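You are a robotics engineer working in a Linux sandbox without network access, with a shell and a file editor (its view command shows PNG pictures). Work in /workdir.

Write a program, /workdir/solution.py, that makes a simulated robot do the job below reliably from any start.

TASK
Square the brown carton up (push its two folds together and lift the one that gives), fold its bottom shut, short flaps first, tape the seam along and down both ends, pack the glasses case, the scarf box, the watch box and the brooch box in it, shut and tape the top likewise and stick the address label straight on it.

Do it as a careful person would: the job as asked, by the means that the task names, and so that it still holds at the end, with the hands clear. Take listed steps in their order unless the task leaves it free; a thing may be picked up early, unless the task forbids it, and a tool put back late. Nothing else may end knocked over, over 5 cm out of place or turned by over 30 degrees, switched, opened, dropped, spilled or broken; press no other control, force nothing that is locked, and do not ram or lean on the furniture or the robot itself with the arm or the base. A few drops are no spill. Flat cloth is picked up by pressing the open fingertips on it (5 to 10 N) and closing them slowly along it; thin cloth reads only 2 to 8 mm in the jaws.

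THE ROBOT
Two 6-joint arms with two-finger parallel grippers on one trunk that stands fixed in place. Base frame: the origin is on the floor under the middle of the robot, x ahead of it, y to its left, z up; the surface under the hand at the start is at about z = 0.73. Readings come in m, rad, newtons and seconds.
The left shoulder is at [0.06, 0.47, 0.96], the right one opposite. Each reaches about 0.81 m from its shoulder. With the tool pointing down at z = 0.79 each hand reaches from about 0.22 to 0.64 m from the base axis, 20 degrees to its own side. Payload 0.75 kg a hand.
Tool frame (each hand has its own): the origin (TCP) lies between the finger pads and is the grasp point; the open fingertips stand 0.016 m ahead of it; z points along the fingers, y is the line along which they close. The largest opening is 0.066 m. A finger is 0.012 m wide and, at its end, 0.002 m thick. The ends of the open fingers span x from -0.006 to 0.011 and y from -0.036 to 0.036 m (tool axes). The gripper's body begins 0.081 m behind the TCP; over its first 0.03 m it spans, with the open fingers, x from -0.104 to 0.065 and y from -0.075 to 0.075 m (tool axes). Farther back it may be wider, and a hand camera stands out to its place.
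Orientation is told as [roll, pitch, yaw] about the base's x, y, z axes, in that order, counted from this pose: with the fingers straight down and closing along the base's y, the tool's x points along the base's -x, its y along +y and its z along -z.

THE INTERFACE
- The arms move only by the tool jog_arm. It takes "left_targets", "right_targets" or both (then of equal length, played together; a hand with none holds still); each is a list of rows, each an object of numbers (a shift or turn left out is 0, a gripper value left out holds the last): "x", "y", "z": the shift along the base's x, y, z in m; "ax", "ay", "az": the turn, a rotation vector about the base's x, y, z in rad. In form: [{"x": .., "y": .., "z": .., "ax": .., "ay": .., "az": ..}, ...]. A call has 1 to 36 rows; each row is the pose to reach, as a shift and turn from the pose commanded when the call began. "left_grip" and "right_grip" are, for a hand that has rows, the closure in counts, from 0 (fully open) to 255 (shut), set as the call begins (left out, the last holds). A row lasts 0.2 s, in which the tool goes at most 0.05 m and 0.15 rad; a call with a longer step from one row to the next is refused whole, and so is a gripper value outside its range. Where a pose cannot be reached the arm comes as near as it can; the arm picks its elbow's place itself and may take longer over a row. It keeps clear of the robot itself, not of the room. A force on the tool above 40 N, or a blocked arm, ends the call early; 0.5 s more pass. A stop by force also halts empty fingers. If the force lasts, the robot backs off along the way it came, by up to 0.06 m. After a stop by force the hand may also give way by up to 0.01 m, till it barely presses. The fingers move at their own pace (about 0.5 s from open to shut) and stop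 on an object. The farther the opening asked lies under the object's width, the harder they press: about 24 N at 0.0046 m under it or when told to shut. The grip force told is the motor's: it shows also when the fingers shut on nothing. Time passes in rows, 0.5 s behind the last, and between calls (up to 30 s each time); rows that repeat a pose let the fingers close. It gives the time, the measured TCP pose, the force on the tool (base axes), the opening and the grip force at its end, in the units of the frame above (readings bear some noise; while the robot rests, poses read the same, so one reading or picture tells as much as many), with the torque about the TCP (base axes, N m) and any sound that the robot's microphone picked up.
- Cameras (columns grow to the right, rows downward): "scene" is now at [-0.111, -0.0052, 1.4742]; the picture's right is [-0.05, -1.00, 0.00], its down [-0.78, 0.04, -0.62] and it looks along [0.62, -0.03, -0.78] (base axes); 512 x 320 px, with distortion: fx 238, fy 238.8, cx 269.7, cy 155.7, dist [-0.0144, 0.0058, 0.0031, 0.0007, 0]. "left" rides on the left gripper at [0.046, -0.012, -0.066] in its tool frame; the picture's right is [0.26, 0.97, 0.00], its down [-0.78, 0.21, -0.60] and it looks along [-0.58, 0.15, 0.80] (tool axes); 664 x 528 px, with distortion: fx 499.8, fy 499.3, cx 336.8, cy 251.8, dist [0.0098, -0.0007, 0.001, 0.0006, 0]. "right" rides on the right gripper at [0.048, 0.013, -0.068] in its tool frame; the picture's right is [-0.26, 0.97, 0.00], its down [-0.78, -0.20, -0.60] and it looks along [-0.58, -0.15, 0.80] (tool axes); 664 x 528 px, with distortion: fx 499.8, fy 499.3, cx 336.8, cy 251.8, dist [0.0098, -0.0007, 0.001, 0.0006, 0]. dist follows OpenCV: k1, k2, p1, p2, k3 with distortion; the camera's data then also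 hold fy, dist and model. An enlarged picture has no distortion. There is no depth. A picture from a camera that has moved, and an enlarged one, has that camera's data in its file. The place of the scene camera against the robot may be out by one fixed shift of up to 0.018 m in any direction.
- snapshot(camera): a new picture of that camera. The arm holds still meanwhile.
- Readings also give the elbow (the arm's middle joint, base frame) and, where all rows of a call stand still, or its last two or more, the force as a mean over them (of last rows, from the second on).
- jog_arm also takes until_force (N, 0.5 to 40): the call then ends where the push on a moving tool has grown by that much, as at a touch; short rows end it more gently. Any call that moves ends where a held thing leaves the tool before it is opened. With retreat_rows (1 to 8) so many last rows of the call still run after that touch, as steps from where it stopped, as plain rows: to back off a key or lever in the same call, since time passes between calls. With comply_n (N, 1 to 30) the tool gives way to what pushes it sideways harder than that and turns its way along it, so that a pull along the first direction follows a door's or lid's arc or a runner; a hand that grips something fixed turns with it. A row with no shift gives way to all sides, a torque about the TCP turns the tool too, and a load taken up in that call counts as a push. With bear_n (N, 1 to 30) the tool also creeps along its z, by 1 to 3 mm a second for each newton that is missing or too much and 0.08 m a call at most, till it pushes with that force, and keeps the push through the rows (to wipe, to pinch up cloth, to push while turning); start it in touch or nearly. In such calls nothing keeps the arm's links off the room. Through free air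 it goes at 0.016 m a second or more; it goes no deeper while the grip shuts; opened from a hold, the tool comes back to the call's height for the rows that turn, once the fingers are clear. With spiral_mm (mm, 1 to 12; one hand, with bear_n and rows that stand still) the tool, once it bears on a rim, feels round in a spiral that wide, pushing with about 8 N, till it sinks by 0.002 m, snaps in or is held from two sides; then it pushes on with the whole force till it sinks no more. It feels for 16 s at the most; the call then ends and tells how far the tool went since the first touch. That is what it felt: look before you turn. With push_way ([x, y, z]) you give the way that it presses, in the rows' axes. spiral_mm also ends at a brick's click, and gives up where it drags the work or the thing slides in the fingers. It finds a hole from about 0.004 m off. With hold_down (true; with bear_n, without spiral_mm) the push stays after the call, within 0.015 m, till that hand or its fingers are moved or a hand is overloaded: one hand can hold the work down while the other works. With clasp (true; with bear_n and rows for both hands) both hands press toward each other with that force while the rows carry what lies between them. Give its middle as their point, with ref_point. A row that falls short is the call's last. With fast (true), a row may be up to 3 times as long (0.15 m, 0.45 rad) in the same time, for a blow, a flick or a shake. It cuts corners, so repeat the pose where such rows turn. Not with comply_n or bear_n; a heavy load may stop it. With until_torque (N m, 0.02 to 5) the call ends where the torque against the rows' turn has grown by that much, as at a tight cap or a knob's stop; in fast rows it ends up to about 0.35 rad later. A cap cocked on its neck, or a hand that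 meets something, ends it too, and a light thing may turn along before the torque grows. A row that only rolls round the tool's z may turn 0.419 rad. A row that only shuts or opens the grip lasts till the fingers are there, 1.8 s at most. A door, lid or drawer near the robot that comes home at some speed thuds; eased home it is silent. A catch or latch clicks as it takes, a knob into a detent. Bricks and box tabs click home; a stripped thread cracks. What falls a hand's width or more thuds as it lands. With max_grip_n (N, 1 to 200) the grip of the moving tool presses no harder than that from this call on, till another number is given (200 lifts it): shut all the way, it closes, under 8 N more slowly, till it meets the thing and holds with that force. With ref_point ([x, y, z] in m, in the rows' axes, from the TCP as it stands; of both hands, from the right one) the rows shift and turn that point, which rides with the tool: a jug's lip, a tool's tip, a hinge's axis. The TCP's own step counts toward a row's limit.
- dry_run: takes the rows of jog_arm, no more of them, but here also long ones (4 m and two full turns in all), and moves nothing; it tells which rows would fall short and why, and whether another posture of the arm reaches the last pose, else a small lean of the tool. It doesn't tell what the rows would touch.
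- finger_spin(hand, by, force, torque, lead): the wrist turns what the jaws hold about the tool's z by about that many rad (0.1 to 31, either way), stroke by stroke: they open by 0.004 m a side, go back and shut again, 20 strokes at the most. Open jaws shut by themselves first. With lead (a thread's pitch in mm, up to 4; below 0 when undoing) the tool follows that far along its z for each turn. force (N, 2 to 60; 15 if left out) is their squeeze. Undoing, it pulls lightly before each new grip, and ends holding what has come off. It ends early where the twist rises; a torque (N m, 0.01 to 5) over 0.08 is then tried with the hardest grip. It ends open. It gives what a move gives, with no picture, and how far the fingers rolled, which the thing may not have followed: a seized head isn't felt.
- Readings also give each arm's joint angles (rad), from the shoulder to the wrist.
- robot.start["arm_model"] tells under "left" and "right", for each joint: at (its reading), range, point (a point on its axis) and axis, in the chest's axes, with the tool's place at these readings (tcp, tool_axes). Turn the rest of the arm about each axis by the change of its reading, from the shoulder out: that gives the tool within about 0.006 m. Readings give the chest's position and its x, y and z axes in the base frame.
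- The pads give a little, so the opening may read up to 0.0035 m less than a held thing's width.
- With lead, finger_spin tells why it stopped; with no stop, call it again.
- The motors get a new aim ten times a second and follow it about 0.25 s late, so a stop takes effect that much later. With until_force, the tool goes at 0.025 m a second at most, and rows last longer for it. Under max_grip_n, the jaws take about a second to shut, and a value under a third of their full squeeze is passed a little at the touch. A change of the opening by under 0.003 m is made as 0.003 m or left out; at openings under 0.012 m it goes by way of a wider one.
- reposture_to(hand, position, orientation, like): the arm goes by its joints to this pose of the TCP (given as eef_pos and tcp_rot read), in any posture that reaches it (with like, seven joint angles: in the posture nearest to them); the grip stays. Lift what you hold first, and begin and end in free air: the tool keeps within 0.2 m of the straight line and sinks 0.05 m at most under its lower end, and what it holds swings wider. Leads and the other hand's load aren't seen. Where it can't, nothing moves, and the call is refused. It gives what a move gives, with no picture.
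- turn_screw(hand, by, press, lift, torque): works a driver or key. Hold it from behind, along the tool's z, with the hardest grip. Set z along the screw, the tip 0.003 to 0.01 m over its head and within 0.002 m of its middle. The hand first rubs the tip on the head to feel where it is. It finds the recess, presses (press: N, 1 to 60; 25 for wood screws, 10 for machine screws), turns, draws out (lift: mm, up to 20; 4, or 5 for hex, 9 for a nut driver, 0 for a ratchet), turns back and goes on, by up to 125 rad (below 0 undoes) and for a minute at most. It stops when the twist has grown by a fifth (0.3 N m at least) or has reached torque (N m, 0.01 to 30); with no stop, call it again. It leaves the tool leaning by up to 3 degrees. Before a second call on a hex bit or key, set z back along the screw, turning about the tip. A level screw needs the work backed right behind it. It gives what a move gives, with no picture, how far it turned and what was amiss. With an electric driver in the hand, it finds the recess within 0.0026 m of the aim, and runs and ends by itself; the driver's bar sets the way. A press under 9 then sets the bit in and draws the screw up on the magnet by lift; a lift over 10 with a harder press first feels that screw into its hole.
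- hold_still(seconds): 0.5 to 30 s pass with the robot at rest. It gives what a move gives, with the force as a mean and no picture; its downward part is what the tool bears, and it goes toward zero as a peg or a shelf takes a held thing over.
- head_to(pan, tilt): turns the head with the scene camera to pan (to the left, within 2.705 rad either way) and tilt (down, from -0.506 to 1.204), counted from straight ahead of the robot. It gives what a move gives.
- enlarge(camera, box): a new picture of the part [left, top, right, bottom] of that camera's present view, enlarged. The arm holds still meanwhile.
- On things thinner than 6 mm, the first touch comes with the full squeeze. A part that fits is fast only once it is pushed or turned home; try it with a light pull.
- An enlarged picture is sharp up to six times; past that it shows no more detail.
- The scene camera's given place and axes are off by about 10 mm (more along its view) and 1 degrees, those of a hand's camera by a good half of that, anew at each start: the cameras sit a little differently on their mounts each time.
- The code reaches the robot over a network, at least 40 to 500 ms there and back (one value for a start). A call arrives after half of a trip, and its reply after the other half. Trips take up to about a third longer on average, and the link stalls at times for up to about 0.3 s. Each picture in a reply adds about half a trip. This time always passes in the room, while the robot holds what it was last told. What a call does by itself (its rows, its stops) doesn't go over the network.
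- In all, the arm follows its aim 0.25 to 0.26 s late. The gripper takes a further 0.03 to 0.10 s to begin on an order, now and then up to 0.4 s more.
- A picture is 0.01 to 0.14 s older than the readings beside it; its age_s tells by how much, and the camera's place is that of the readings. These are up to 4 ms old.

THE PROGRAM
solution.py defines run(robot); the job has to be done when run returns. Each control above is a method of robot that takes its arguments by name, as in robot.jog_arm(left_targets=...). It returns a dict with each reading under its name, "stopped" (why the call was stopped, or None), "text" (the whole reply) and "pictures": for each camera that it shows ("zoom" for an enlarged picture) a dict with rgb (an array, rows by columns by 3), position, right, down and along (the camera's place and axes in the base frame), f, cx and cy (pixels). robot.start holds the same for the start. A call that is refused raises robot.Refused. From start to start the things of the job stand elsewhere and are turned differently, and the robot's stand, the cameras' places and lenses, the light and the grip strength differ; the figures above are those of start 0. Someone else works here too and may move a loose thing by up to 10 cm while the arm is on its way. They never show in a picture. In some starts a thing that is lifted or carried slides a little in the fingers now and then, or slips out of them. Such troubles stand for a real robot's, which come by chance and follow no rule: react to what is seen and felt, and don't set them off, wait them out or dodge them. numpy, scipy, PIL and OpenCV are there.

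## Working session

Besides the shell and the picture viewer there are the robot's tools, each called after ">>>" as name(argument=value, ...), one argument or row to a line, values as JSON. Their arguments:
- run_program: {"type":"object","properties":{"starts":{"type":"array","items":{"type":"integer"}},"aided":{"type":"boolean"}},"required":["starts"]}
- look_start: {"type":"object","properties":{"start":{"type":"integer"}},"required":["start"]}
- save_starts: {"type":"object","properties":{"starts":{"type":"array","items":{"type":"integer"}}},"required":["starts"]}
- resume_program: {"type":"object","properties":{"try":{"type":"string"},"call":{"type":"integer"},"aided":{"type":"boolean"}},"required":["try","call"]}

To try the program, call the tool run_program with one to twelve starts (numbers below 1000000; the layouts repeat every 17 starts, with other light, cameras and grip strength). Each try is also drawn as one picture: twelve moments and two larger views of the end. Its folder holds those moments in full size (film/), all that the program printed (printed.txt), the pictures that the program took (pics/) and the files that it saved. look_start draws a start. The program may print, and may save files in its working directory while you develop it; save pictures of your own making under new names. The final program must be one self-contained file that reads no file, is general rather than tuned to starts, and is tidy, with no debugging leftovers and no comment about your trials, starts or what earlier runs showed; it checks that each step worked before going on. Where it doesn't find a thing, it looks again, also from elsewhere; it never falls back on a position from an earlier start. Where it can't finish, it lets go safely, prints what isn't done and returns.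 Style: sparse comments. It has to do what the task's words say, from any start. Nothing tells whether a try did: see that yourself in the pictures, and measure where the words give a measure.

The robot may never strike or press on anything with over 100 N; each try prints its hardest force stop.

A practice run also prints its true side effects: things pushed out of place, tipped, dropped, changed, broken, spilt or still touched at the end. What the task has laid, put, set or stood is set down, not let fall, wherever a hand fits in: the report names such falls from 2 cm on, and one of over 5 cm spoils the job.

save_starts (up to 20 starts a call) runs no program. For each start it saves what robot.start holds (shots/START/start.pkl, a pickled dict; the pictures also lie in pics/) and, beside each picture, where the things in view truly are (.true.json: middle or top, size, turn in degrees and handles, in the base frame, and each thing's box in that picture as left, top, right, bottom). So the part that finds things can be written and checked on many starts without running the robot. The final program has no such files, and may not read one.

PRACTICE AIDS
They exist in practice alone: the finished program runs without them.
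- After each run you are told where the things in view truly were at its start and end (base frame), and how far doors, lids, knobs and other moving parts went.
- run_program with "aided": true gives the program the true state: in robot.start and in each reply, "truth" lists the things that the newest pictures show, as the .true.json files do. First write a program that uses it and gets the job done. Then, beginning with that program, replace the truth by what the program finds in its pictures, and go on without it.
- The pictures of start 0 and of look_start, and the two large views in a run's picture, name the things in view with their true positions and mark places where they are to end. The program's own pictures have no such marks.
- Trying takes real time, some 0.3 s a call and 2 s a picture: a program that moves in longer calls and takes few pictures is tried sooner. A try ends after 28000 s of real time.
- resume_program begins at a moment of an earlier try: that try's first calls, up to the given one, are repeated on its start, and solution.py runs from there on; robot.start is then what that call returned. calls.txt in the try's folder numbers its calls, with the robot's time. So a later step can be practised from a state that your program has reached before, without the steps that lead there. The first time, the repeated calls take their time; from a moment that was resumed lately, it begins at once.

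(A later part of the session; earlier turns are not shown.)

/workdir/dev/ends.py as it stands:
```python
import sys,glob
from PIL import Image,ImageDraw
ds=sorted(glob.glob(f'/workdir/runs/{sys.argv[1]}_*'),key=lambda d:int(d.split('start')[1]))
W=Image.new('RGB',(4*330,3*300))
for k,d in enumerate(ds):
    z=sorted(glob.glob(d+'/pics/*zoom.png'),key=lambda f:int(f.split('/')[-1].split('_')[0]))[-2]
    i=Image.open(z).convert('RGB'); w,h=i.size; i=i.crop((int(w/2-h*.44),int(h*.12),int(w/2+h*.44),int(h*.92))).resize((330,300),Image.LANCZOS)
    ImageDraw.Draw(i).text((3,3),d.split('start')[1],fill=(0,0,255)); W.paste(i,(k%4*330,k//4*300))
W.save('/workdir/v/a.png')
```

```bash
cd /workdir && cat src/60_tape.py
```

```text
# Taping

GUN_GRIP, GUN_TAIL, GUN_MIDDLE = vec((-0.2, 0.037, -0.0115), (-0.24, 0.037, 0), (-0.12, 0.05, 0))
GUN_WEIGHT, GUN_IN_HAND = 3.0, (ry(rad(-42)) @ DOWN @ rz(np.pi)).T @ rx(rad(-8.5))
GUN_EDGE = np.linspace((-0.17, 0.0465, 0.019), (-0.226, 0.0485, 0.019), 100)
GUN_BALLS = vec((0, 0, 0, 0.03), (-0.05, 0.02, 0, 0.03), (-0.106, 0.061, 0, 0.06), (-0.2, 0.037, 0, 0.022), (-0.28, 0.037, 0, 0.022))
UPRIGHT, STEEP = 86, 75
END, TOP, DEPTH = LONG / 2 + BOARD + ROLLER, BOARD + ROLLER, 0.058


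def hold_gun(rig, origin, axes):
    rig.gun = origin, axes
    rig.load["right"] = [np.c_[origin + GUN_BALLS[:, :3] @ axes.T, GUN_BALLS[:, 3]]]
    rig.weight["right"] = GUN_WEIGHT, origin + axes @ GUN_MIDDLE


def slipped(hold, droop=0.0, aside=0.0, rock=0.0):
    """The gun's origin and axes in the hand after it has turned about the grip and slid."""
    origin, axes = hold
    turned = axes @ turn(vec(0, droop, rock))
    return origin + axes @ (GUN_GRIP + Z * aside) - turned @ GUN_GRIP, turned


def spot_rock(view, pose):
    """The handle rocks between the jaws. The hand's own camera sees its edge, and so by how much the nose is up."""
    steps = cv2.Sobel(cv2.GaussianBlur(np.sqrt(view.rgb.astype(np.float32)), (0, 0), 1.5), cv2.CV_32F, 1, 0)
    rocks, sides = [a.ravel() for a in np.meshgrid(rad(np.arange(-10, 12, 0.25)), np.arange(-0.006, 0.006, 0.0001))]
    edges = (GUN_EDGE - GUN_GRIP) @ rz(-rocks) + sides[:, None, None] * Y
    worth = view.sample(pose[0] + edges @ (pose[1] @ GUN_IN_HAND).T, np.minimum(np.linalg.norm(steps, axis=2), 4)).mean(1)
    spot_rock.last = worth.max(), sides[worth.argmax()], view.pixel(pose[0] + edges[worth.argmax()] @ (pose[1] @ GUN_IN_HAND).T)  #dev
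    return rocks[worth > worth.max() - 0.1].mean() if worth.max() > 2 else None


def gun_arc(gun, grip, angles, skew):
    """The hand on the gun's handle while this is raised about the nose, and then lifted off."""
    nose = gun.at(X * 0.005) * (1, 1, 0) + Z * TABLE
    points = [nose + turn(heading(gun.yaw + np.pi / 2) * rad(a)) @ (gun.at(grip) - nose) for a in angles]
    return [(p, rz(gun.yaw + rad(skew) + np.pi) @ DOWN) for p in points + [points[-1] + Z * 0.04]]


def gun_way(gun):
    return roomiest("right", [gun_arc(gun, GUN_GRIP, (0, 7, 15, 25, 35, 45), skew) for skew in (0, -4, 4, -8, 8)], 0.12)


def handy(gun):
    return not gun.flipped and min(slack("right", pose) for pose in gun_way(gun)) > -0.02


def homeward(gun, home):
    """Ways to raise the gun by its tail until it hangs, and to lay it down at home. The leaning hand decides to which side."""
    options = []
    for pull, skew in itertools.product((0, 0.5, 1), (0, 180)):
        up = gun_arc(gun, GUN_TAIL, range(0, 76, 15), skew)
        up = [tip_at(p + (up[0][0] - p) * (pull, pull, 0) - Z * 0.004, R) for p, R in up]
        arc = gun_arc(home, GUN_TAIL, range(0, 76, 15), skew + 180 * gun.flipped)
        down = [tip_at(p - Z * 0.002, turn(heading(home.yaw - np.pi / 2) * rad(lean)) @ R)
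                for (p, R), lean in zip(arc + arc[-1:], (0, 0, 0, 10, 20, 32, 32, 8))]
        options.append((up, down[::-1]))
    return max(options, key=lambda ways: min(0.15, *[slack("right", pose) for pose in ways[0] + ways[1]]))


def grasp_handle(rig, pose):
    rig.line("right", (pose[0] + Z * 0.035, pose[1]), speed=0.02)
    rig.settle("right")
    rig.line("right", pose, speed=0.01)
    if abs(rig.grip("right", 0, rest=6, max_grip_n=12) - 0.021) > 0.006:
        raise Failed("the jaws are not on the handle")


def bring_gun_home(rig, gun):
    up, down = homeward(gun, rig.home)
    grasp_handle(rig, up[0])
    rig.weight["right"] = GUN_WEIGHT, np.zeros(3)
    rig.line("right", *up[1:], speed=0.012)
    rig.load["right"] = [vec((0, 0, 0.13, 0.08), (0, 0, 0.22, 0.05))]
    rig.note("hanging")
    rig.go("right", down[0], pace=0.5)
    rig.note("hanging")
    rig.load["right"], rig.weight["right"] = (), (GUN_WEIGHT / 2, np.zeros(3))
    for way in (down[1:], down[::-1] + down, down[::-1] + down):
        rig.line("right", *way, speed=0.01, rest=1)
        view = rig.zoom(rig.home.middle, 3.2)
        if likeness(view, evidence(rig, view, ["red", "tape"], ["table"]), rig.home.parts(GUN_ROLL))[0] > 0.2:
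            break
    rig.weight["right"] = 0.0, np.zeros(3)
    rig.grip("right", 0.05, max_grip_n=200)
    rig.shift("right", Z * 0.08, speed=0.02)
    keep(rig, rig.home)


def fetch_gun(rig):
    """In a light grip the gun's nose stays down as the handle is raised, until the handle rests against the gripper's body."""
    def hover(gun):
        p, R = gun_way(gun)[0] if handy(gun) or not rig.home else homeward(gun, rig.home)[0][0]
        rig.go("right", (p + Z * 0.09, R), grip=0.055)

    def find(gun):
        return keep(rig, rig.search("tape gun", lambda view: spot_gun(rig, view, gun) or spot_flipped_gun(rig, view), gun.middle, 3.2, ["right"]))

    def take(way):
        grasp_handle(rig, way[0])
        rig.weight["right"] = GUN_WEIGHT / 2, np.zeros(3)
        rig.line("right", *way[1:-1], (way[-2][0] + Z * 0.008, way[-2][1]), speed=0.012)
        rig.grip("right", 0, rest=6, max_grip_n=200)
        hold_gun(rig, *slipped((GUN_IN_HAND @ -GUN_GRIP, GUN_IN_HAND), aside=0.009))
        rig.line("right", way[-1], speed=0.02)
        if not holding(rig, "right"):
            raise Failed("the tape gun has left the hand")

    for _ in range(5):
        gun = approach(rig.things["tape gun"], hover, find)
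        rig.home = rig.home or gun
        try:
            if handy(gun):
                return take(gun_way(gun))
            bring_gun_home(rig, gun)
        except Failed as trouble:
            print("Taking the tape gun again:", trouble)
            rig.gun = None
            rig.withdraw("right")
    raise Failed("the tape gun cannot be taken")


def put_gun_back(rig):
    """Sets the sunken nose down first and lays the handle down round it."""
    way = gun_way(keep(rig, rig.home))[::-1]
    rig.go("right", way[0], pace=0.6)
    rig.line("right", way[1], speed=0.01)
    rig.weight["right"] = 0.0, np.zeros(3)
    rig.line("right", *way[2:], speed=0.01, rest=1, max_grip_n=12)
    rig.grip("right", 0.05, max_grip_n=200)
    rig.load["right"], rig.gun = (), None
    rig.shift("right", Z * 0.08, speed=0.02)


def beside_seam(box, up=0.0, press=0.0):
    """The open left hand with both fingertips on the left flap, out of the gun's way."""
    way = unit(box.along * 0.3 - box.across)
    point = box.at(-0.005, 0.062, BOARD + 0.004 + up)
    return pressing("left", tip_at(point, facing(slanted(way, 50), way)), -Z * press, point)


class Taping:
    """Rolls tape up the far end, along the seam and down the near end. The left hand holds the flaps until the tape does."""

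    def __init__(self, rig, astride):
        self.rig, self.box, self.astride = rig, rig.things["carton"].near_yaw(0), astride
        self.aside, self.force, self.rock, self.lean, self.skew = 0.0, 1.0, 0.0, 0.0, 0.0

    def pose(self, along, up, pitch=STEEP, ahead=0.0, press=0.0):
        """The roller on the seam's line and the gun's nose down by pitch."""
        box = self.box
        push = (box.along * ahead - Z * press) * self.force
        gun = rz(self.skew) @ facing(self.lean * Z - box.across, box.along * np.cos(rad(pitch)) - Z * np.sin(rad(pitch)))
        origin, axes = slipped(self.rig.gun, rock=self.rock)
        point, R = box.at(along, self.aside, up), gun @ axes.T
        return pressing("right", (point - R @ origin, R), push, point)

    def roll(self, *steps, speed=0.006, **options):
        self.rig.line("right", *[self.pose(*s) for s in steps], speed=speed, swing=0.06, **options)

    def where(self):
        p, R = self.rig.pose("right")
        return (p + R @ slipped(self.rig.gun, rock=self.rock)[0] - self.box.at(0, 0)) @ rz(self.box.yaw)

    def see_gun(self, spread):
        """Fits how the gun sits in the hand. Neither the tape on the carton nor the roll's card core tells anything."""
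        def shape(x, parts=(GUN_ROLL, GUN_HANDLE, GUN_STRIP)):
            origin, axes = slipped(rig.gun, *x, self.rock)
            return [p + (origin + part @ axes.T) @ R.T for part in parts]

        rig, box = self.rig, self.box
        if not holding(rig, "right"):
            raise Failed("the tape gun has left the hand")
        p, R = rig.pose("right")
        view = rig.zoom(shape((0, 0))[0].mean(0), 3.6)
        strip = outline(view, [slab(box.middle, box.yaw, LONG + 0.012, 0.052, box.rim - 0.05, box.rim + BOARD)])
        found = evidence(rig, view, ["red", "tape"]) - strip * evidence(rig, view, ["tape"], [])
        for reach in (1, 3):
            x = fit([(view, found, shape)], np.zeros(2), vec(spread) * reach, stay=60)
            match, seen = edge_match(view, found * (1 - outline(view, shape(x, [GUN_CORE]))), shape(x, [GUN_ROLL]))
            print(f"   hold {np.degrees(x[0]):.1f} {x[1] * 1000:.1f} match {match:.2f} {seen:.2f}", end="")  #dev
            if match > 0.72 and seen > 0.15 and abs(x).max() < 0.3:
                hold_gun(rig, *slipped(rig.gun, *x))
                return True
        return False

    def look(self):
        """The gun hides the carton's far end, so only a shift across the seam is believed."""
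        with contextlib.suppress(Failed):
            box = find_box(self.rig, self.box)
            self.box = keep(self.rig, Box(box.at((self.box.middle - box.middle) @ box.along, 0), box.yaw, box.rim, box.flaps))
        self.see_gun((0.025, 0.0003))
        gshow(self)

    def see_rock(self):
        """Tells whether the gun has rocked since the last look."""
        before, seen = self.rock, spot_rock(self.rig.look("right"), self.rig.pose("right"))
        self.rock = before if seen is None else seen
        print(f"   r {np.degrees(self.rock):.1f}/{spot_rock.last[0]:.1f}", end="")  #dev
        return abs(self.rock - before) > rad(1.5)

    def arrive(self):
        for along in (0.12, 0.09, 0.06):
            self.rig.go("right", self.pose(along, 0.09), pace=0.6)
            self.see_rock()
            if self.see_gun((0.06, 0.007)):
                gshow(self, "arrived")
                return
        raise Failed("the tape gun is not seen in the hand")

    def come_to(self, *steps):
        """Brings the roller through free air to a place just off the carton."""
        self.roll(*steps, speed=0.012, rest=1)
        self.see_rock()
        self.roll(steps[-1])
        self.rig.settle("right")
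        gshow(self, "pre")

    def correct(self, error):
        """The roller is so far, in the carton's axes, from where it was thought to be."""
        origin, axes = self.rig.gun
        hold_gun(self.rig, origin + rz(self.box.yaw) @ error @ self.rig.pose("right")[1], axes)

    def bear(self, along, up, pitch, ahead, press):
        """Presses the roller on the carton, and learns from where it comes to rest how far it is from the hand."""
        out, sunk = unit((-ahead, 0, press)), 0.0
        for _ in range(10):
            self.roll((along, up, pitch, ahead, press), rest=1)
            rocked = self.see_rock()
            miss = np.clip((self.where() - (along, 0, up)) @ out, -0.005, 0.01)
            self.correct(-out * miss)
            sunk -= miss
            print(f"   give {miss * 1000:.1f}", end="")  #dev
            if sunk > 0.022:
                break
            if abs(miss) < 0.002 and not rocked:
                return
            if rocked and ahead > 0:
                self.roll((along - 0.002, self.where()[2], pitch), (along - 0.002, up, pitch))
        raise Failed("the roller does not come to bear on the carton")

    def bear_on_line(self, along, up=TOP, pitch=STEEP, ahead=0, press=5):
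        """The roller is eased and set right if it has run off the seam's line."""
        self.bear(along, up, pitch, ahead, press)
        self.look()
        if abs(self.where()[1] - self.aside) > 0.004:
            self.roll((along, up, pitch), (along - 0.003 * np.sign(ahead), up + 0.003 * np.sign(press), pitch), rest=1)
            self.rig.settle("right")
            self.roll((along, up, pitch))
            self.bear(along, up, pitch, ahead, press)
            gshow(self, "righted")

    def far_end(self):
        self.come_to((END + 0.018, 0.04, UPRIGHT), (END + 0.018, -DEPTH, UPRIGHT))
        self.bear_on_line(END, -DEPTH, UPRIGHT, -3.5, 0)
        self.bear(END, -0.032, UPRIGHT - 2, -3.5, 0)
        self.roll((END, -0.004, UPRIGHT - 4, -3.5), speed=0.005, rest=1)
        gshow(self, "up")
        self.roll((END + 0.004, 0.002), (END, TOP + 0.018), speed=0.01)

    def make_way(self):
        rig, box = self.rig, self.box
        if self.astride:
            rig.line("left", on_seam(box, HOLD), on_seam(box, HOLD - 0.01, 0.02, 0.03), on_seam(box, HOLD - 0.03, 0.1, 0.05), speed=0.02)
        elif norm(rig.aim["left"][0] - beside_seam(box)[0]) < 0.1:
            rig.line("left", (rig.pose("left")[0] + Z * 0.03, rig.pose("left")[1]), speed=0.015)
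        self.astride = False
        rig.go("left", beside_seam(box, 0.04), grip=FULL)
        rig.settle("left")
        rig.line("left", beside_seam(box), beside_seam(box, 0, 9), speed=0.01)

    def seam(self):
        """Tells whether it got to the end."""
        stops, rips = (0.105, 0.075, 0.03, -0.02, -0.075, -0.125), self.rig.rips
        self.come_to((stops[0], TOP + 0.018))
        for here, there in zip(stops, stops[1:]):
            self.bear_on_line(here)
            if self.astride and there < 0:
                if self.rig.rips == rips:
                    self.roll((here, TOP), (here, TOP + 0.08))
                    return False
                self.make_way()
            self.roll((there, TOP, STEEP, 0, 5))
        return True

    def near_end(self):
        """The jaws bear the push best if the gun lies as flat as the robot's platform allows, and leans and turns against the gripper.

        Weak jaws bear little more than the tape needs, so the push grows only while no tape is heard to come off the roll."""
        rig, high = self.rig, self.box.rim > LOW_RIM
        pitches = (12, 20) if high else (28, 33)
        pitch, push = [np.interp(rig.now["right_grip_force"], (21, 25), span) for span in (pitches, (2.4, 3.1))]
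        self.roll((-END + 0.004, TOP - 0.002, STEEP, 0, 2), (-END - 0.016, 0.014))
        rig.settle("right")
        self.look()
        mark(self.rig, "off")
        self.lean, self.skew = 0.15, rad(5 if high else 9)
        stops, most = (0.01, 0.034, DEPTH), push + 0.7
        self.come_to((-END - 0.022, 0.012, pitch), (-END - 0.022, -stops[0], pitch))
        self.correct(X * 0.005)
        self.bear(-END, -stops[0], pitch, push, 0)
        gshow(self, "wall")
        for here, there in zip(stops, stops[1:]):
            rips = rig.rips
            self.bear(-END, -there, pitch, push, 0)
            gshow(self, "wall")
            while rig.rips == rips and push < most:
                push += 0.4
                self.roll((-END, -there, pitch), (-END, -here, pitch))
                for depth in (here, there):
                    self.bear(-END, -depth, pitch, push, 0)
                    gshow(self, "wall")
        self.roll((-END - 0.015, -DEPTH + 0.005, pitches[1]), (-END - 0.03, 0.02, pitches[1]), (-END - 0.035, 0.06, 45), speed=0.012)

    def strip(self, far, top, near):
        self.rock = self.lean = self.skew = 0.0
        self.arrive()
        if far:
            self.far_end()
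        if top and not self.seam():
            return
        if near and not top:
            self.come_to((0.05, 0.06), (-0.09, 0.06), (-0.09, TOP + 0.018))
            self.bear_on_line(-0.09)
        if near:
            self.near_end()
        else:
            self.rig.shift("right", Z * 0.08, speed=0.012)


def taped(view, middles, across):
    """Which of these spots on a wall show tape: the colour changes sharply at both its edges."""
    def colour(offset):
        spots = vec([[m + Z * a + across * (offset + b) for a in np.linspace(-0.004, 0.004, 5) for b in (-0.002, 0, 0.002)] for m in middles])
        return np.log(np.median(view.sample(spots), 1) + 4.0)

    steps = [[colour(shift + side * 0.018) - colour(shift + side * 0.03) for side in (-1, 1)] for shift in np.linspace(-0.009, 0.009, 7)]
    contrast = np.linalg.norm(steps, axis=-1).min(1).max(0)
    print("   cells", contrast.round(2))  #dev
    return contrast > 0.12


def seam_taped(rig, box):
    """Which stretches of the seam, from the near end on, show tape."""
    spots = [box.at(a, b, BOARD) for a in np.linspace(-0.108, 0.108, 10) for b in (-0.012, -0.006, 0.006, 0.012)]
    view = rig.zoom(box.at(-0.02, 0), 3.2)
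    shares = view.sample(vec(spots).reshape(10, 4, 3), evidence(rig, view, ["tape"], ["carton", "table"])).mean(1)
    print("   cells", shares.round(1))  #dev
    return shares > 0.2


def end_taped(rig, box, end):
    """The far end is out of the scene camera's view, so the right hand goes and looks."""
    spots = [box.at(end * (LONG / 2 + BOARD), 0, -depth) for depth in np.linspace(0.01, 0.049 if end < 0 else 0.043, 3)]
    if end < 0:
        view = rig.zoom(spots[1], 4)
    else:
        view = rig.peer("right", spots[1], [box.at(*at) for at in ((0.21, 0, 0.12), (0.19, -0.03, 0.14), (0.19, -0.08, 0.13),
                                                                    (0.19, -0.12, 0.1), (0.17, -0.1, 0.12), (0.16, -0.07, 0.14))])
    if view: rig.walls = getattr(rig, "walls", []) + [view.sample(plane(box.at(end * (LONG / 2 + BOARD), .07, .015), -Z * .0005, -box.across * .0005, 200, 280))]; cv2.imwrite("walls.png", np.hstack(rig.walls)[..., ::-1])  #dev
    return taped(view, spots, box.across) if view else np.ones(3, bool)


def tape_seam(rig, astride):
    """Lays a strip, and more tape wherever a bare spot shows."""
    taping, far, top, near = Taping(rig, astride), *np.zeros((3, 3), bool)
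    for taping.aside, taping.force in ((0.002, 1), (0.004, 1.15), (-0.004, 1.2), (0.008, 1.25)):
        if not taping.astride:
            taping.make_way()
        fetch_gun(rig)
        taping.box = find_box(rig, taping.box)
        mark(rig, "gun")
        taping.strip(not far.all(), not top.all(), not near.all())
        put_gun_back(rig)
        box = taping.box = find_box(rig, taping.box)
        far = far if far.all() else end_taped(rig, box, 1)
        top, near = seam_taped(rig, box) & (not taping.astride), end_taped(rig, box, -1)
        if far.all() and top.all() and near.all():
            break
    if not (far[:2].all() and top.all() and near[:2].all()):
        raise Failed("the tape does not cover the seam and both ends")
    rig.line("left", beside_seam(box), beside_seam(box, 0.05))
    rig.home = None
```

```bash
cd /workdir && cat src/20_rig.py src/90_job.py
```

```text
# Cameras

class View:
    """A picture with the place and axes (right, down, along) of its camera."""

    shares, weight = None, 1.0

    def __init__(self, picture):
        self.rgb = np.ascontiguousarray(picture["rgb"], np.uint8)
        self.place = vec(picture["position"])
        u, _, v = np.linalg.svd(np.c_[picture["right"], picture["down"], picture["along"]])
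        self.axes = u @ v
        self.focal = vec(picture["f"], picture.get("fy", picture["f"]))
        self.middle = vec(picture["cx"], picture["cy"])
        self.dist = vec(picture.get("dist", np.zeros(5)))

    def pixel(self, points):
        d = (np.asarray(points, float) - self.place) @ self.axes
        x, y = np.moveaxis(np.clip(d[..., :2] / np.maximum(d[..., 2:], 1e-3), -2, 2), -1, 0)
        k1, k2, p1, p2, k3 = self.dist
        r = x * x + y * y
        g = 1 + k1 * r + k2 * r ** 2 + k3 * r ** 3
        bent = [x * g + 2 * p1 * x * y + p2 * (r + 2 * x * x), y * g + 2 * p2 * x * y + p1 * (r + 2 * y * y)]
        return np.stack(bent, -1) * self.focal + self.middle

    def sees(self, points, margin=2):
        uv = self.pixel(points)
        return ((uv > margin) & (uv < vec(self.rgb.shape[1::-1]) - 1 - margin)).all(-1)

    def sample(self, grid, image=None):
        uv = self.pixel(grid).astype(np.float32)
        return cv2.remap(self.rgb if image is None else image, uv[..., 0], uv[..., 1], cv2.INTER_LINEAR)


def plane(origin, down, right, rows, cols):
    return origin + np.arange(rows)[:, None, None] * down + np.arange(cols)[:, None] * right


# Motion

ROOM = {"table": block((0, 0), 0, 3, 3, TABLE), "platform": block((-0.81, 0), 0, 1, 1, 0.85),
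        "mast": block((-1, 0), 0, 1, 0.25, 2),
        "left base": block((0.06, 0.47), 0, 0.06, 0.06, 0.98), "right base": block((0.06, -0.47), 0, 0.06, 0.06, 0.98)}
PARK = {"left": (vec(0.32, 0.5, 1.02), DOWN), "right": (vec(0.3, -0.64, 1.02), DOWN)}


class Rig:
    """Moves the arms in true coordinates and takes pictures with corrected cameras."""

    def __init__(self, robot):
        self.robot, self.now = robot, robot.start
        self.offset = {h: np.zeros(6) for h in HANDS}
        self.askew = {c: np.zeros(6) for c in HANDS + ("scene",)}
        self.sent = {h: self.reading(h) for h in HANDS}
        self.aim = dict(self.sent)
        self.trim = {h: np.zeros(6) for h in HANDS}
        self.drift = {h: np.zeros(6) for h in HANDS}
        self.weight = {h: (0.0, np.zeros(3)) for h in HANDS}
        self.unsure = set(HANDS)
        self.load = {h: () for h in HANDS}
        self.blocks = dict(ROOM, unseen=block((0, 0), 0, 3, 3, 0.82), back=block((1.66, 0), 0, 1, 3, 0.98))
        self.mount, self.overview, self.table_tint, self.things = {}, None, {}, {}
        self.rise, self.edge, self.contrast, self.rips, self.gun, self.home = np.zeros(3), 0.2, 0.05, 0, None, None
        for h in HANDS:
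            view, (p, R) = View(robot.start["pictures"][h]), self.reading(h)
            self.mount[h] = R.T @ (view.place - p), R.T @ view.axes

    def reading(self, hand):
        return vec(self.now[hand + "_eef_pos"]), Rotation.from_euler("xyz", self.now[hand + "_tcp_rot"]).as_matrix() @ DOWN

    def joints(self, hand):
        return np.delete(vec(self.now[hand + "_joint angles"]), 2) + self.offset[hand]

    def pose(self, hand):
        p, R = forward(hand, self.joints(hand))
        return p + self.rise, R

    def tip(self, hand):
        p, R = self.pose(hand)
        return p + 0.016 * R[:, 2]

    def width(self, hand):
        return self.now[hand + "_gripper_width"]

    def allowance(self, hand, q):
        """What the joints must be told beyond their aim, for their offsets, sag and friction."""
        lift = levers(hand, q, vec(-0.02, 0, -0.1))[:, 2]
        newtons, point = self.weight[hand]
        return (SAG * lift + newtons * levers(hand, q, point)[:, 2] / STIFFNESS + self.trim[hand] - self.offset[hand]
                + (FRICTION + LOAD_FRICTION * abs(lift)) * self.drift[hand])

    def adopt(self, hand):
        """Takes the read pose as the commanded one."""
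        self.sent[hand], self.aim[hand] = self.reading(hand), self.pose(hand)
        self.trim[hand], self.drift[hand] = np.zeros(6), np.zeros(6)

    def follow(self, ways, speed=0.03, swing=0.12, rest=0, grips=None, **options):
        """Leads the hands through equally long lists of poses."""
        def split(starts, ends, length, angle):
            n = 1 + int(max(max(norm(b[0] - a[0]) / length, norm(rotvec(b[1] @ a[1].T)) / angle) for a, b in zip(starts, ends)))
            return [[between(a, b, (i + 1) / n) for a, b in zip(starts, ends)] for i in range(n)]

        def told(hand, pose):
            q = inverse(hand, *pose)
            if slack(hand, pose) < -0.1:
                raise Failed(f"the {hand} hand cannot reach {pose[0].round(2)}")
            self.drift[hand] = np.clip(self.drift[hand] + (q - inverse(hand, *self.aim[hand])) / 0.003, -1, 1)
            self.aim[hand] = pose
            p, R = forward(hand, q + self.allowance(hand, q))
            return forward(hand, np.clip(inverse(hand, p - self.rise, R), np.minimum(LOWER, -UPPER), UPPER - 0.003))

        steps = [[self.sent[h] for h in ways]]
        for poses in zip(*ways.values()):
            for step in split([self.aim[h] for h in ways], poses, speed, swing):
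                steps += split(steps[-1], [told(h, pose) for h, pose in zip(ways, step)], 0.0495, 0.149)
        rows = dict(zip(ways, map(list, zip(*steps))))
        rows = {h: r[1:] + r[-1:] * rest for h, r in rows.items()}
        for h, opening in (grips or {}).items():
            options[h + "_grip"] = int(round(255 * (1 - np.clip(opening / 0.066, 0, 1))))
        while any(rows.values()):
            n = min(next((i for i, (_, R) in enumerate(r) if i == 36 or norm(rotvec(R @ self.sent[h][1].T)) > 2.8), len(r))
                    for h, r in rows.items())
            for h, r in rows.items():
                p0, R0 = self.sent[h]
                options[h + "_targets"] = [dict(zip(("x", "y", "z", "ax", "ay", "az"), np.r_[p - p0, rotvec(R @ R0.T)].tolist()))
                                           for p, R in r[:n]]
            self.now = self.robot.jog_arm(**options)
            self.rips += sum(line.count("rip") for line in self.now["text"].splitlines() if line.startswith("heard"))
            why = self.now["stopped"] or ("out of reach" if "out of reach" in self.now["text"] else None)
            if why:
                for h in ways:
                    self.adopt(h)
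                    self.unsure.add(h)
                    if "left the tool" in why and (len(ways) == 1 or h + " hand" in why):
                        self.load[h], self.weight[h] = (), (0.0, np.zeros(3))
                raise Failed(why)
            for h, r in rows.items():
                self.sent[h], rows[h] = r[n - 1], r[n:]

    def lead(self, steps, **options):
        self.follow({h: [step[h] for step in steps] for h in HANDS}, **options)

    def line(self, hand, *poses, grip=None, **options):
        self.follow({hand: poses}, grips=None if grip is None else {hand: grip}, **options)

    def shift(self, hand, by, **options):
        self.line(hand, (self.aim[hand][0] + by, self.aim[hand][1]), **options)

    def grip(self, hand, opening, rest=3, **options):
        self.line(hand, self.aim[hand], grip=opening, rest=rest, **options)
        return self.width(hand)

    def settle(self, *hands, within=0.002):
        """Takes out what is left between the aimed and the reached pose."""
        for _ in range(3):
            off = [h for h in hands if norm(self.aim[h][0] - self.pose(h)[0]) > within
                   or norm(rotvec(self.aim[h][1] @ self.pose(h)[1].T)) > 12 * within]
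            if not off:
                return
            for h in off:
                miss = inverse(h, *self.aim[h]) - inverse(h, *self.pose(h))
                self.trim[h] = np.clip(self.trim[h] + miss, -0.05, 0.05)
                self.drift[h] = np.clip(self.drift[h] + miss / 0.003, -1, 1)
            self.follow({h: [self.aim[h]] for h in off}, rest=1)

    def effort(self, ways):
        """The force with which hands push these ways, judged by how far they stay behind."""
        lag = sum((self.aim[h][0] - self.pose(h)[0]) @ way for h, way in ways.items())
        return lag / sum((pressing(h, self.aim[h], way, self.tip(h))[0] - self.aim[h][0]) @ way for h, way in ways.items())

    def resync(self, hand):
        """After a stop the commanded pose is not known exactly, so it is set anew."""
        told = self.reading(hand)
        try:
            self.now = self.robot.reposture_to(hand=hand, position=told[0].tolist(), orientation=list(self.now[hand + "_tcp_rot"]),
                                               like=list(self.now[hand + "_joint angles"]))
        except self.robot.Refused:
            return
        self.adopt(hand)
        self.sent[hand] = told
        self.unsure.discard(hand)

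    def route(self, hand, goal, beside):
        other = HANDS[1 - HANDS.index(hand)]
        still = balls(other, beside, self.load[other])
        start = inverse(hand, *self.aim[hand])

        def gaps(q):
            moving = balls(hand, q, self.load[hand])
            return np.minimum(gap_to_blocks(*moving, list(self.blocks.values())), gap_between(moving, still))

        ends, rng = gaps(vec(start, goal)) - 0.004, np.random.default_rng(0)
        if gap_between(balls(hand, goal, self.load[hand]), still)[0] < -0.01:
            return None
        up, least = vec(0, -0.25, 0, 0, 0, 0), np.maximum(LOWER + 0.12, (-3, -3, 0.65, -3, -3, -3))
        lifts = [[end + up * n for end, n in zip((start, goal), ns)] for ns in ((0, 0), (0, 1), (1, 0), (1, 1), (2, 1), (1, 2), (2, 2))]
        detours = [[np.clip(start + (goal - start) * t + up + rng.normal(0, spread, 6), least, UPPER - 0.12) for t in (0.25, 0.75)]
                   for spread in np.linspace(0.1, 0.9, 700)]
        detours.sort(key=lambda vias: np.linalg.norm(np.diff([start, *vias, goal], axis=0) * (2, 2, 2, 1, 1, 0.5), axis=1).sum())
        for vias in lifts + detours:
            q = joint_line([start, *vias, goal], 0.035)
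            need = np.minimum(np.minimum(ends[0] + 0.08 * abs(q - start).max(1), ends[1] + 0.08 * abs(q - goal).max(1)), 0.02)
            heights = forward(hand, q)[0][:, 2]
            if heights.max() < max(1.45, heights[0] + 0.05) and q[:, 1].min() > LOWER[1] and (gaps(q) > need).all():
                return q
        return None

    def travel(self, goals, pace=1.0, grips=None):
        """Brings hands to poses through free air, by their joints. An arm that falls short gets a new route."""
        try:
            self.take_routes(goals, pace, grips)
        except Failed as trouble:
            if "out of reach" not in str(trouble):
                raise
            self.take_routes(goals, pace, grips)

    def take_routes(self, goals, pace, grips):
        for h in self.unsure & set(goals):
            self.resync(h)
        for order in (list(goals), list(goals)[::-1])[:len(goals)]:
            at, routes = {h: inverse(h, *self.aim[h]) for h in HANDS}, {}
            for h in order:
                at[h] = inverse(h, *goals[h])
                routes[h] = self.route(h, at[h], at[HANDS[1 - HANDS.index(h)]])
                self.trim[h] = np.zeros(6)
            if all(q is not None for q in routes.values()):
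                break
        else:
            raise Failed("no free way for the " + " and ".join(goals) + " arm")
        n, timed = 1, {}
        for h, q in routes.items():
            p, R = forward(h, q)
            cost = np.max([np.linalg.norm(np.diff(p, axis=0), axis=1) / 0.04, abs(np.diff(q, axis=0)).max(1) / 0.17,
                           Rotation.from_matrix(R[1:] @ R[:-1].transpose(0, 2, 1)).magnitude() / 0.13], 0)
            timed[h] = np.r_[0, np.cumsum(cost + 1e-9)] / pace
            n = max(n, int(timed[h][-1]) + 1)
        rows = {h: np.c_[tuple(np.interp(np.linspace(0, t[-1], n + 1)[1:], t, c) for c in routes[h].T)] for h, t in timed.items()}
        together = len(rows) == 1 or gap_between(*[balls(h, rows[h], self.load[h]) for h in HANDS]).min() > 0.02
        for group in [list(rows)] if together else [[h] for h in rows]:
            self.follow({h: list(zip(*forward(h, rows[h]))) for h in group}, speed=0.05, swing=0.15, rest=1,
                        grips={h: g for h, g in (grips or {}).items() if h in group})

    def go(self, hand, pose, grip=None, pace=1.0):
        self.travel({hand: pose}, pace, None if grip is None else {hand: grip})

    def park(self, *hands):
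        away = {h: PARK[h] for h in hands if norm(self.aim[h][0] - PARK[h][0]) > 0.03}
        if away:
            self.travel(away)

    def withdraw(self, *hands):
        """Eases off, lets go and backs the hands away along their fingers and upward, as far as they easily can."""
        for h in hands:
            self.resync(h)
            self.load[h], self.weight[h] = (), (0.0, np.zeros(3))
        for h in hands:
            p, R = self.aim[h]
            away = max(((p - R[:, 2] * back + Z * up, R) for back, up in ((0.04, 0.05), (0.07, 0), (0, 0.06), (0.03, 0))),
                       key=lambda pose: min(slack(h, pose), 0.02))
            with contextlib.suppress(Failed):
                self.grip(h, min(self.width(h) + 0.012, FULL), max_grip_n=200)
                self.line(h, away, speed=0.015)
        self.park(*hands)

    def others(self, *names):
        return [b for name, b in self.blocks.items() if name not in names]

    def camera(self, name, given, offset=None, askew=None):
        """Where a camera truly is. Given is its told place and axes or, on a hand, the arm's read joints."""
        e = self.askew[name] if askew is None else askew
        if name == "scene":
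            return given[0] + e[:3] + self.rise, turn(e[3:]) @ given[1]
        p, R = forward(name, given + (self.offset[name] if offset is None else offset))
        return p + R @ (self.mount[name][0] + e[:3]) + self.rise, R @ turn(e[3:]) @ self.mount[name][1]

    def corrected(self, name, picture):
        view = View(picture)
        view.name, view.given = name, (view.place, view.axes)
        if name != "scene":
            R = view.axes @ self.mount[name][1].T
            view.given = inverse(name, view.place - R @ self.mount[name][0], R)
        view.place, view.axes = self.camera(name, view.given)
        return view

    def look(self, name):
        return self.corrected(name, self.robot.snapshot(camera=name)["pictures"][name])

    def zoom(self, point, times):
        """An enlarged picture of the scene camera round a point."""
        if self.overview is None:
            self.overview = self.look("scene")
        size = vec(self.overview.rgb.shape[1::-1])
        half = size / times / 2
        uv = np.clip(self.overview.pixel(point), half, size - 1 - half)
        reply = self.robot.enlarge(camera="scene", box=[int(v) for v in np.r_[uv - half, uv + half]])
        return self.corrected("scene", reply["pictures"]["zoom"])

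    def glances(self, point, times, free=()):
        """Ever wider pictures of a place, then with the free hands out of the way, then from these hands."""
        yield self.zoom(point, times)
        yield self.zoom(point, times * 0.65)
        if free:
            self.park(*free)
            yield self.zoom(point, times * 0.8)
            yield self.zoom(point, 1.8)
        for hand in free:
            view = self.peer(hand, point, [point + vec(dx, SIDE[hand] * dy, up) for dx, dy, up in
                                           ((0, 0.15, 0.33), (-0.1, 0.25, 0.3), (-0.15, 0, 0.3))])
            self.park(hand)
            if view:
                yield view

    def search(self, what, spot, point, times, free=()):
        for view in self.glances(point, times, free):
            found = spot(view)
            if found:
                return found
        raise Failed(f"the {what} is not seen as it should be")

    def peer(self, hand, target, places):
        """A picture of a point from the first of these camera places that the hand can take."""
        for place in places:
            poses = [(place - R @ self.mount[hand][0], R) for R in (facing(target - place, heading(a) + 0.01 * Z) @ self.mount[hand][1].T
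                                                                    for a in np.linspace(0, 2 * np.pi, 24, endpoint=False))]
            poses.sort(key=lambda pose: abs(inverse(hand, *pose)[5]) * 0.05 - min(slack(hand, pose), 0.25))
            for pose in poses[:12]:
                if slack(hand, pose) > 0.05 and gap_to_blocks(*balls(hand, inverse(hand, *pose)), list(self.blocks.values()))[0] > 0.02:
                    self.go(hand, pose)
                    return self.look(hand)
        return None


# The job. Each step begins by looking, so that it can be done again after a hitch.


def stand(rig):
    review_items(rig)
    if isinstance(rig.things["carton"], Sleeve):
        square_up(rig)
        stand_on_top(rig, rig.things["carton"], free_place(rig, 0.41, -0.18, 90, HIGH_RIM))
    find_box(rig, rig.things["carton"], free=HANDS)


def swing_bottom(rig):
    rig.park("left")
    box = rig.things["carton"].near_yaw(rad(125))
    slide(rig, box, free_place(rig, 0.4, -0.16, 158, HIGH_RIM, play=0.02), (0, 1 if box.flaps[1] < 40 else -1))


def swing_top(rig):
    rig.park("left")
    slide(rig, rig.things["carton"].near_yaw(0), free_place(rig, 0.42, -0.155, -22, LOW_RIM, play=0.015), (-1, 0))


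def seal(rig, packed):
    box = rig.things["carton"].near_yaw(0)
    held = box.flaps.min() > 80 and seam_taped(rig, find_box(rig, box, free=HANDS)).sum() > 3
    if not packed and np.ptp(box.flaps[1::2]) > 40 and find_box(rig, box, [box.flaps.argmin()], HANDS).flaps.min() < 14:
        swing_bottom(rig)
    if not held:
        fold_long_flaps(rig, packed)
    tape_seam(rig, not held)
    rig.park(*HANDS)
    rig.note("taped", 3)


def turn_up(rig):
    """The carton has the same outline either way up, so the tape tells whether it has turned."""
    review_items(rig)
    if rig.things["carton"].rim > LOW_RIM:
        turn_over(rig, rig.things["carton"].near_yaw(0), free_place(rig, 0.42, -0.21, -5, LOW_RIM))
    box = find_box(rig, rig.things["carton"], free=HANDS)
    unturned = Box(box.middle, box.yaw, HIGH_RIM).bent(90, 90)
    if seam_taped(rig, unturned).sum() > 6:
        keep(rig, unturned)
        raise Failed("the carton has not turned over")


STEPS = [("find the things", take_stock),
         ("square the carton up", square_up),
         ("stand it on its top", stand),
         ("fold the bottom's short flaps", lambda rig: fold_short_flaps(rig, False)),
         ("turn it for taping", swing_bottom),
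         ("shut and tape the bottom", lambda rig: seal(rig, False)),
         ("turn it upright", turn_up),
         ("spread the top's long flaps", splay_long_flaps),
         ("pack the four things", pack),
         ("turn it for taping", swing_top),
         ("fold the top's short flaps", lambda rig: fold_short_flaps(rig, True)),
         ("shut and tape the top", lambda rig: seal(rig, True)),
         ("stick the label on", stick_label)]


def make_safe(rig):
    """Lays the tape gun back, lets go of the rest and parks the hands."""
    for _ in range(3):
        if rig.gun and holding(rig, "right"):
            with contextlib.suppress(Failed):
                rig.resync("right")
                rig.shift("right", Z * (0.05 if rig.aim["right"][0][2] < 1.15 else -0.05), speed=0.015)
            with contextlib.suppress(Failed):
                put_gun_back(rig)
    rig.gun = None
    for hand in HANDS[::-1]:
        with contextlib.suppress(Failed):
            rig.withdraw(hand)


def attempt(rig, step):
    for _ in range(3):
        try:
            step(rig)
            return True
        except (Failed, rig.robot.Refused) as trouble:
            print("Trouble:", trouble)
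            print([f"{f.name}:{f.lineno}" for f in __import__("traceback").extract_tb(trouble.__traceback__)[1:]])  #dev
            rig.note("trouble")
            make_safe(rig)
    return False


def run(robot):
    rig = Rig(robot)
    for n, (_, step) in enumerate(STEPS):
        if not attempt(rig, step):
            print("Not done:", "; ".join(name for name, _ in STEPS[n:]))
            return
    print("The carton is packed, taped and labelled.")
```

```bash
cd /workdir && sed -n 1,260p src/45_things.py; python dev/ends.py 142
```

```text
# The things of the job

LONG, SHORT, WALL, FLAP, BOARD = 0.24, 0.17, 0.101, 0.085, 0.0035
SIZES = {"glasses case": (0.145, 0.05, 0.036), "scarf box": (0.125, 0.052, 0.03),
         "watch box": (0.066, 0.054, 0.04), "brooch box": (0.05, 0.05, 0.028), "address label": (0.114, 0.076, 0.075)}
ITEMS = list(SIZES)[:4]
CARTON = "carton", "flaps"
FLAT, SQUARE = rad(2), rad(93)  # overbent walls come to rest a little past upright
CORNERS = vec([(a, b, c) for a in (-1, 1) for b in (-1, 1) for c in (-1, 1)])
RING = vec([heading(a) for a in np.arange(24) * np.pi / 12])


def rounded(half, radius):
    return np.vstack([CORNERS * (half - radius * cut) for cut in (*(1 - np.eye(3)), *(0.3 + 0.7 * np.eye(3)))])


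class Sleeve:
    """The carton lying on its front wall: that wall's middle, the bearing of its left fold and how far it is opened."""

    name = "carton"

    def __init__(self, middle, yaw, angle):
        self.middle, self.yaw, self.angle = vec(middle[0], middle[1], TABLE), yaw, angle
        self.left, self.axis = heading(yaw), heading(yaw - np.pi / 2)
        self.rise = SHORT * (Z * np.sin(angle) - self.left * np.cos(angle))
        self.centre = self.middle + self.rise / 2 + Z * BOARD

    def parts(self):
        low = [self.middle + self.left * s * (LONG / 2 + BOARD * np.sin(self.angle)) for s in (-1, 1)]
        return [prism(low + [p + self.rise + Z * 2 * BOARD for p in low], *[self.axis * s * (WALL / 2 + FLAP) for s in (-1, 1)])]

    def blocks(self):
        half = (LONG + abs(self.rise @ self.left)) / 2 + BOARD
        return dict.fromkeys(CARTON, block(self.centre, self.yaw, half, WALL / 2 + FLAP, TABLE + self.rise[2] + 2 * BOARD))

    def skin(self):
        """Points on its end walls and along its upper ridge."""
        return vec([self.middle + self.left * a * LONG / 2 + self.rise * t + self.axis * s * (WALL / 2 + FLAP) + Z * BOARD
                    for s in np.linspace(-1, 1, 10) for a, t in [(a, t) for a in (-1, 1) for t in (0, 0.2, 0.4, 0.7, 1)] + [(0, 0), (0, 1)]])


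class Box:
    """The carton standing with an end up: middle, bearing of its long side and height of its rim.

    Its flaps, ahead, left, behind and right, are bent inward by so many degrees."""

    name = "carton"

    def __init__(self, middle, yaw, rim, flaps=(0, 0, 0, 0)):
        self.middle, self.yaw, self.rim, self.flaps = vec(middle[0], middle[1], 0), yaw, rim, vec(flaps)
        self.along, self.across = heading(yaw), heading(yaw + np.pi / 2)

    def at(self, along, across, up=0.0):
        return self.middle + self.along * along + self.across * across + Z * (self.rim + up)

    def near_yaw(self, yaw):
        halves = int(round((yaw - self.yaw) / np.pi))
        return Box(self.middle, self.yaw + halves * np.pi, self.rim, np.roll(self.flaps, 2 * halves))

    def bent(self, short, long):
        return Box(self.middle, self.yaw, self.rim, (short, long, short, long))

    def folded(self, angles):
        return Box(self.middle, self.yaw, self.rim, [angles.get(k, a) for k, a in enumerate(self.flaps)])

    def parts(self):
        parts = [slab(self.middle, self.yaw, LONG + 2 * BOARD, SHORT + 2 * BOARD, TABLE, self.rim)]
        for k, a in enumerate(rad(self.flaps)):
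            out, side = heading(self.yaw + k * np.pi / 2), heading(self.yaw + (k + 1) * np.pi / 2)
            depth, width = ((LONG, SHORT), (SHORT, LONG))[k % 2]
            hinge = self.at(0, 0, 0.004 * (k % 2 - 1)) + out * depth / 2
            edge = prism([hinge + side * s * (width / 2 - 0.002) for s in (-1, 1)], 0, BOARD * (out * np.cos(a) + Z * np.sin(a)))
            parts.append(prism(edge, 0, FLAP * (Z * np.cos(a) - out * np.sin(a))))
        return parts

    def blocks(self):
        a = rad(self.flaps)
        tops, out = FLAP * np.cos(np.clip(a, -1, np.pi / 2)) + 0.005, FLAP * np.sin(np.clip(-a, 0, 1)) + 0.005
        return {"carton": block(self.middle, self.yaw, LONG / 2 + out[::2].max(), SHORT / 2 + 0.005, self.rim + tops.max()),
                "flaps": block(self.middle, self.yaw, LONG / 2 + 0.005, SHORT / 2 + out[1::2].max(), self.rim + tops[1::2].max())}


class Item:
    """A thing that lies on the table with its long side along yaw; for the label, on its feeder."""

    def __init__(self, name, middle, yaw, size=None):
        self.name, self.middle, self.yaw, self.size = name, vec(middle[0], middle[1], TABLE), yaw, size or SIZES[name]
        self.length, self.width, self.height = self.size
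        self.period = np.pi / 2 if self.length == self.width else np.pi

    def moved(self, middle, yaw):
        return Item(self.name, middle, yaw, self.size)

    def skin(self):
        spots = vec([(u * self.length / 2, v * self.width / 2, 0.01) for u in np.linspace(-1, 1, 9) for v in (-1, 0, 1)])
        return self.middle + spots @ rz(self.yaw).T

    def parts(self, grow=0.0):
        half = vec(self.length, self.width, self.height * (self.name in ITEMS)) / 2 + grow
        points = rounded(half, 0.012) if self.name == "glasses case" else CORNERS * half
        return [self.middle + Z * (self.height - half[2] + grow) + points @ rz(self.yaw).T]

    def block(self, grow=0.0):
        return block(self.middle, self.yaw, self.length / 2 + grow, self.width / 2 + grow, TABLE + self.height + grow)

    def blocks(self):
        if self.name in ITEMS:
            return {self.name: self.block()}
        return {self.name: self.block(0.004), "feeder": block(self.middle + heading(self.yaw) * 0.026, self.yaw, 0.06, 0.06, TABLE + self.height)}


# The tape gun's axes: u from handle to roller, v toward the roll, w along the roller; its origin is in the roller.

ROLLER = 0.0125
GUN_ROLL = prism(vec(-0.106, 0.061, 0) + 0.052 * RING, Z * 0.0245, -Z * 0.0245)
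GUN_ROLLER = prism(ROLLER * RING[::2], Z * 0.024, -Z * 0.024)
GUN_STRIP = np.vstack([GUN_ROLLER, prism([(-0.105, 0.009, 0)], Z * 0.024, -Z * 0.024)])
GUN_HUB = vec(-0.106, 0.061, 0.024) + 0.0365 * RING
GUN_CORE = vec(-0.106, 0.061, 0.024) + 0.046 * RING
GUN_HANDLE = vec(-0.231, 0.037, 0) + rounded(vec(0.064, 0.011, 0.016), 0.004)


class Gun:
    """The tape gun lying on its side plate or, flipped, with that plate up."""

    name = "tape gun"

    def __init__(self, middle, yaw, flipped=False):
        self.middle, self.yaw, self.flipped = vec(middle[0], middle[1], TABLE + 0.029 - 0.003 * flipped), yaw, flipped

    def at(self, points):
        return self.middle + (points - vec(-0.17, 0.045, 0)) @ (rz(self.yaw) @ rx(np.pi * self.flipped)).T

    def parts(self, *which):
        return [self.at(p) for p in which or (GUN_ROLL, GUN_HANDLE)]

    def blocks(self):
        return {name: block(self.at(vec(u, v, 0)), self.yaw + a * (-1) ** self.flipped, du, dv, TABLE + top) for name, u, v, a, du, dv, top in
                (("roll", -0.106, 0.061, 0, 0.053, 0.036, 0.058), ("roll's sides", -0.106, 0.061, 0, 0.036, 0.053, 0.058),
                 ("nose", -0.03, 0.022, -0.5, 0.05, 0.022, 0.058), ("handle", -0.231, 0.037, 0, 0.064, 0.012, 0.046))}


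def carton_evidence(rig, view):
    """In the sun the table takes on a tinge of card and card may be too bright for the camera's red. Neither tells much."""
    found, rgb = evidence(rig, view, ["carton"], ["table", "white"]), cv2.GaussianBlur(view.rgb, (0, 0), 1.5)
    (_, blue, light), bare, size = np.moveaxis(tint(rgb), -1, 0), view.shares["table"] ** 2, (int(view.focal[0] / 4),) * 2
    bright = light > cv2.blur(light * bare, size) / (cv2.blur(bare, size) + 1e-6) - 0.15
    tinged = bright & (cv2.GaussianBlur(card_mix(rig, view), (0, 0), 2) < 0.88 * rig.contrast)
    found[tinged] = np.minimum(found[tinged], 0)
    found[(rgb[..., 0] > 234) & (blue < rig.table_tint[view.name][1] - 0.06) & (found < 0.2)] = 0.2
    found[(rgb[..., 0] > 250) & (found < 0)] *= 0.15
    return found


def card_or_table(rig, view):
    return cv2.erode(sum(colour_shares(rig, view)[c] for c in ("carton", "table", "white")), np.ones((3, 3), np.uint8))


def slopes(image, blur):
    return np.dstack(np.gradient(cv2.GaussianBlur(image.astype(np.float32), (0, 0), blur)))


def card_edges(rig, view, found):
    """Evidence whose sum inside an outline tells how much of the outline lies on sharp edges that have the card inside."""
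    plain, steps = cv2.erode(card_or_table(rig, view), None) > 0.5, slopes(np.log(view.rgb.mean(2) + 20), 1.2)
    size = np.linalg.norm(steps, axis=2) + 1e-6
    rise = (slopes(np.clip(card_mix(rig, view) / rig.contrast, -0.3, 1.5) + 0.4 * found, 4) * steps).sum(2) / size
    inward = steps * (plain * np.clip(size / 0.02 - 1, 0, 1) * np.tanh(rise / 0.025) / size)[..., None]
    return -slopes(inward[..., 0], 2)[..., 0] - slopes(inward[..., 1], 2)[..., 1]


def spot_sleeve(rig, view, angles, demand=(0.84, 0.3)):
    """Fits the lying carton, flat, square or beginning at other angles, and takes the best fit.

    Its shadow can pass for a leaning wall, so another angle has to fit clearly better than square."""
    def build(x):
        return Sleeve(x, x[2], angle if angle in (FLAT, SQUARE) else max(x[3], FLAT))

    found, best, score = carton_evidence(rig, view), None, 0
    for angle in angles:
        for p in patches(view, found, TABLE + SHORT / 2 * np.sin(angle), 0.015)[:1]:
            sleeve = build(fit([(view, found, lambda x: build(x).parts())],
                               (p[0], p[1] + SHORT / 2 * np.cos(angle), np.pi / 2, angle), (0.02, 0.02, 0.25, 0.25), 26))
            match, seen = edge_match(view, found, sleeve.parts())
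            worth = match + 0.025 * (angle == SQUARE)
            if worth > score and match > demand[0] and seen > demand[1]:
                best, score = sleeve, worth + 0.01
        if score > 0.975:
            break
    return best


def lines_along(rig, view, ends):
    """For each pixel, from 0 to 1, how clearly a line runs through it the same way as between these two points."""
    steps = slopes(np.log(view.rgb.mean(2) + 20), 0.8) * (card_or_table(rig, view) > 0.3)[..., None]
    right, down = unit(np.diff(view.pixel(ends), axis=0)[0])
    return cv2.GaussianBlur(np.clip(abs(steps @ (right, -down)) / 0.03 - 0.3, 0, 1).astype(np.float32), (0, 0), 1.2)


def spread_angle(rig, view, box, side):
    """The angle of a long flap that leans outward, or None. Its edges tell, since its lit face may be as pale as the table."""
    angles = np.arange(-70, -25)
    hinge = box.at(0, side * SHORT / 2)
    tips = hinge + FLAP * (np.cos(rad(angles))[:, None] * Z - np.sin(rad(angles))[:, None] * side * box.across)
    end = box.along * (LONG / 2 - 0.002)
    long, far, near = [view.sample(np.linspace(a, b, 30, axis=1), lines_along(rig, view, [a[20], b[20]])).mean(1) for a, b in
                       ((tips - end, tips + end), (0 * tips + hinge + end, tips + end), (0 * tips + hinge - end, tips - end))]
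    worth = (2 * long + far + near) / 4
    spread_angle.last = worth.max(), long[worth.argmax()], far[worth.argmax()], near[worth.argmax()], angles[worth.argmax()]  #dev
    return angles[worth.argmax()] if worth.max() > 0.4 else None


def on_lines(rig, view, box):
    """Sets the shut carton on the lines of its lid, its seam and its near end, which shade and sun do not shift."""
    a, b, foot = -LONG / 2 - BOARD, SHORT / 2 + BOARD, TABLE - box.rim
    lines = [((a, y, BOARD), (-a, y, BOARD)) for y in (-b, 0, b)] + [((a, y, 0), (a, y, foot)) for y in (-b, b)] \
        + [((x, -b, z), (x, b, z)) for x, z in ((-a, BOARD), (a, 0), (a, foot))]
    moves = np.mgrid[-9:10, -12:13, -14:15].reshape(3, -1).T * (0.0015, 0.0015, 0.012)
    turns, worth = rz(box.near_yaw(0).yaw + moves[:, 2]).transpose(0, 2, 1), 0
    for ends in vec(lines):
        across = lines_along(rig, view, [box.near_yaw(0).at(*end) for end in ends])
        points = np.linspace(*ends, int(norm(ends[1] - ends[0]) / 0.005)) @ turns
        worth += view.sample(box.at(0, 0) + (moves * (1, 1, 0))[:, None] + points, across).sum(1)
    best = moves[worth.argmax()]
    return Box(box.middle + best, box.yaw + best[2], box.rim, box.flaps)


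def spot_box(rig, view, guess, free, demand=(0.84, 0.3)):
    """Fits the carton's place and the free flaps, first near the guess and then farther off."""
    def build(x):
        flaps = guess.flaps.copy()
        flaps[free] = x[3:]
        return Box(x, x[2], guess.rim, flaps)

    def shape(x):
        return build(x).parts()

    found, x = carton_evidence(rig, view), np.r_[guess.middle[:2], guess.yaw, guess.flaps[free]]
    sharp = found + 8 * card_edges(rig, view, found)
    for reach, layer in ((0.008, sharp), (0.03, found), (0.008, sharp)):
        x = fit([(view, layer, shape)], x, np.r_[reach, reach, reach * 6, np.full(len(free), 8)], 18 + 2 * len(free), stay=8)
        if min(edge_match(view, found, shape(x)) - vec(demand)) > 0:
            return on_lines(rig, view, build(x)) if view.name == "scene" and not free and guess.flaps.min() > 85 else build(x)
    return None


def bleached(rig, view, name):
    """Where the sun is too bright for the camera, pink turns white and yellow turns pale."""
    rgb = cv2.GaussianBlur(view.rgb, (0, 0), 0.7)
    if name == "brooch box":
        return (rgb[..., 0] > 250) & (rgb[..., 1] < 248) & (view.shares["white"] > 0.6)
    return (name == "scarf box") & (rgb[..., 1] > 238) & (tint(rgb)[..., 1] < rig.table_tint[view.name][1] - 0.07)


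def item_evidence(rig, view, name):
    """The item's colour, with the print on it filled in. The standing carton may hide some of it."""
    if name in ITEMS:
        found = evidence(rig, view, [name], ["table", "carton", "white"]) - 0.3 * evidence(rig, view, set(ITEMS) - {name}, [])
```

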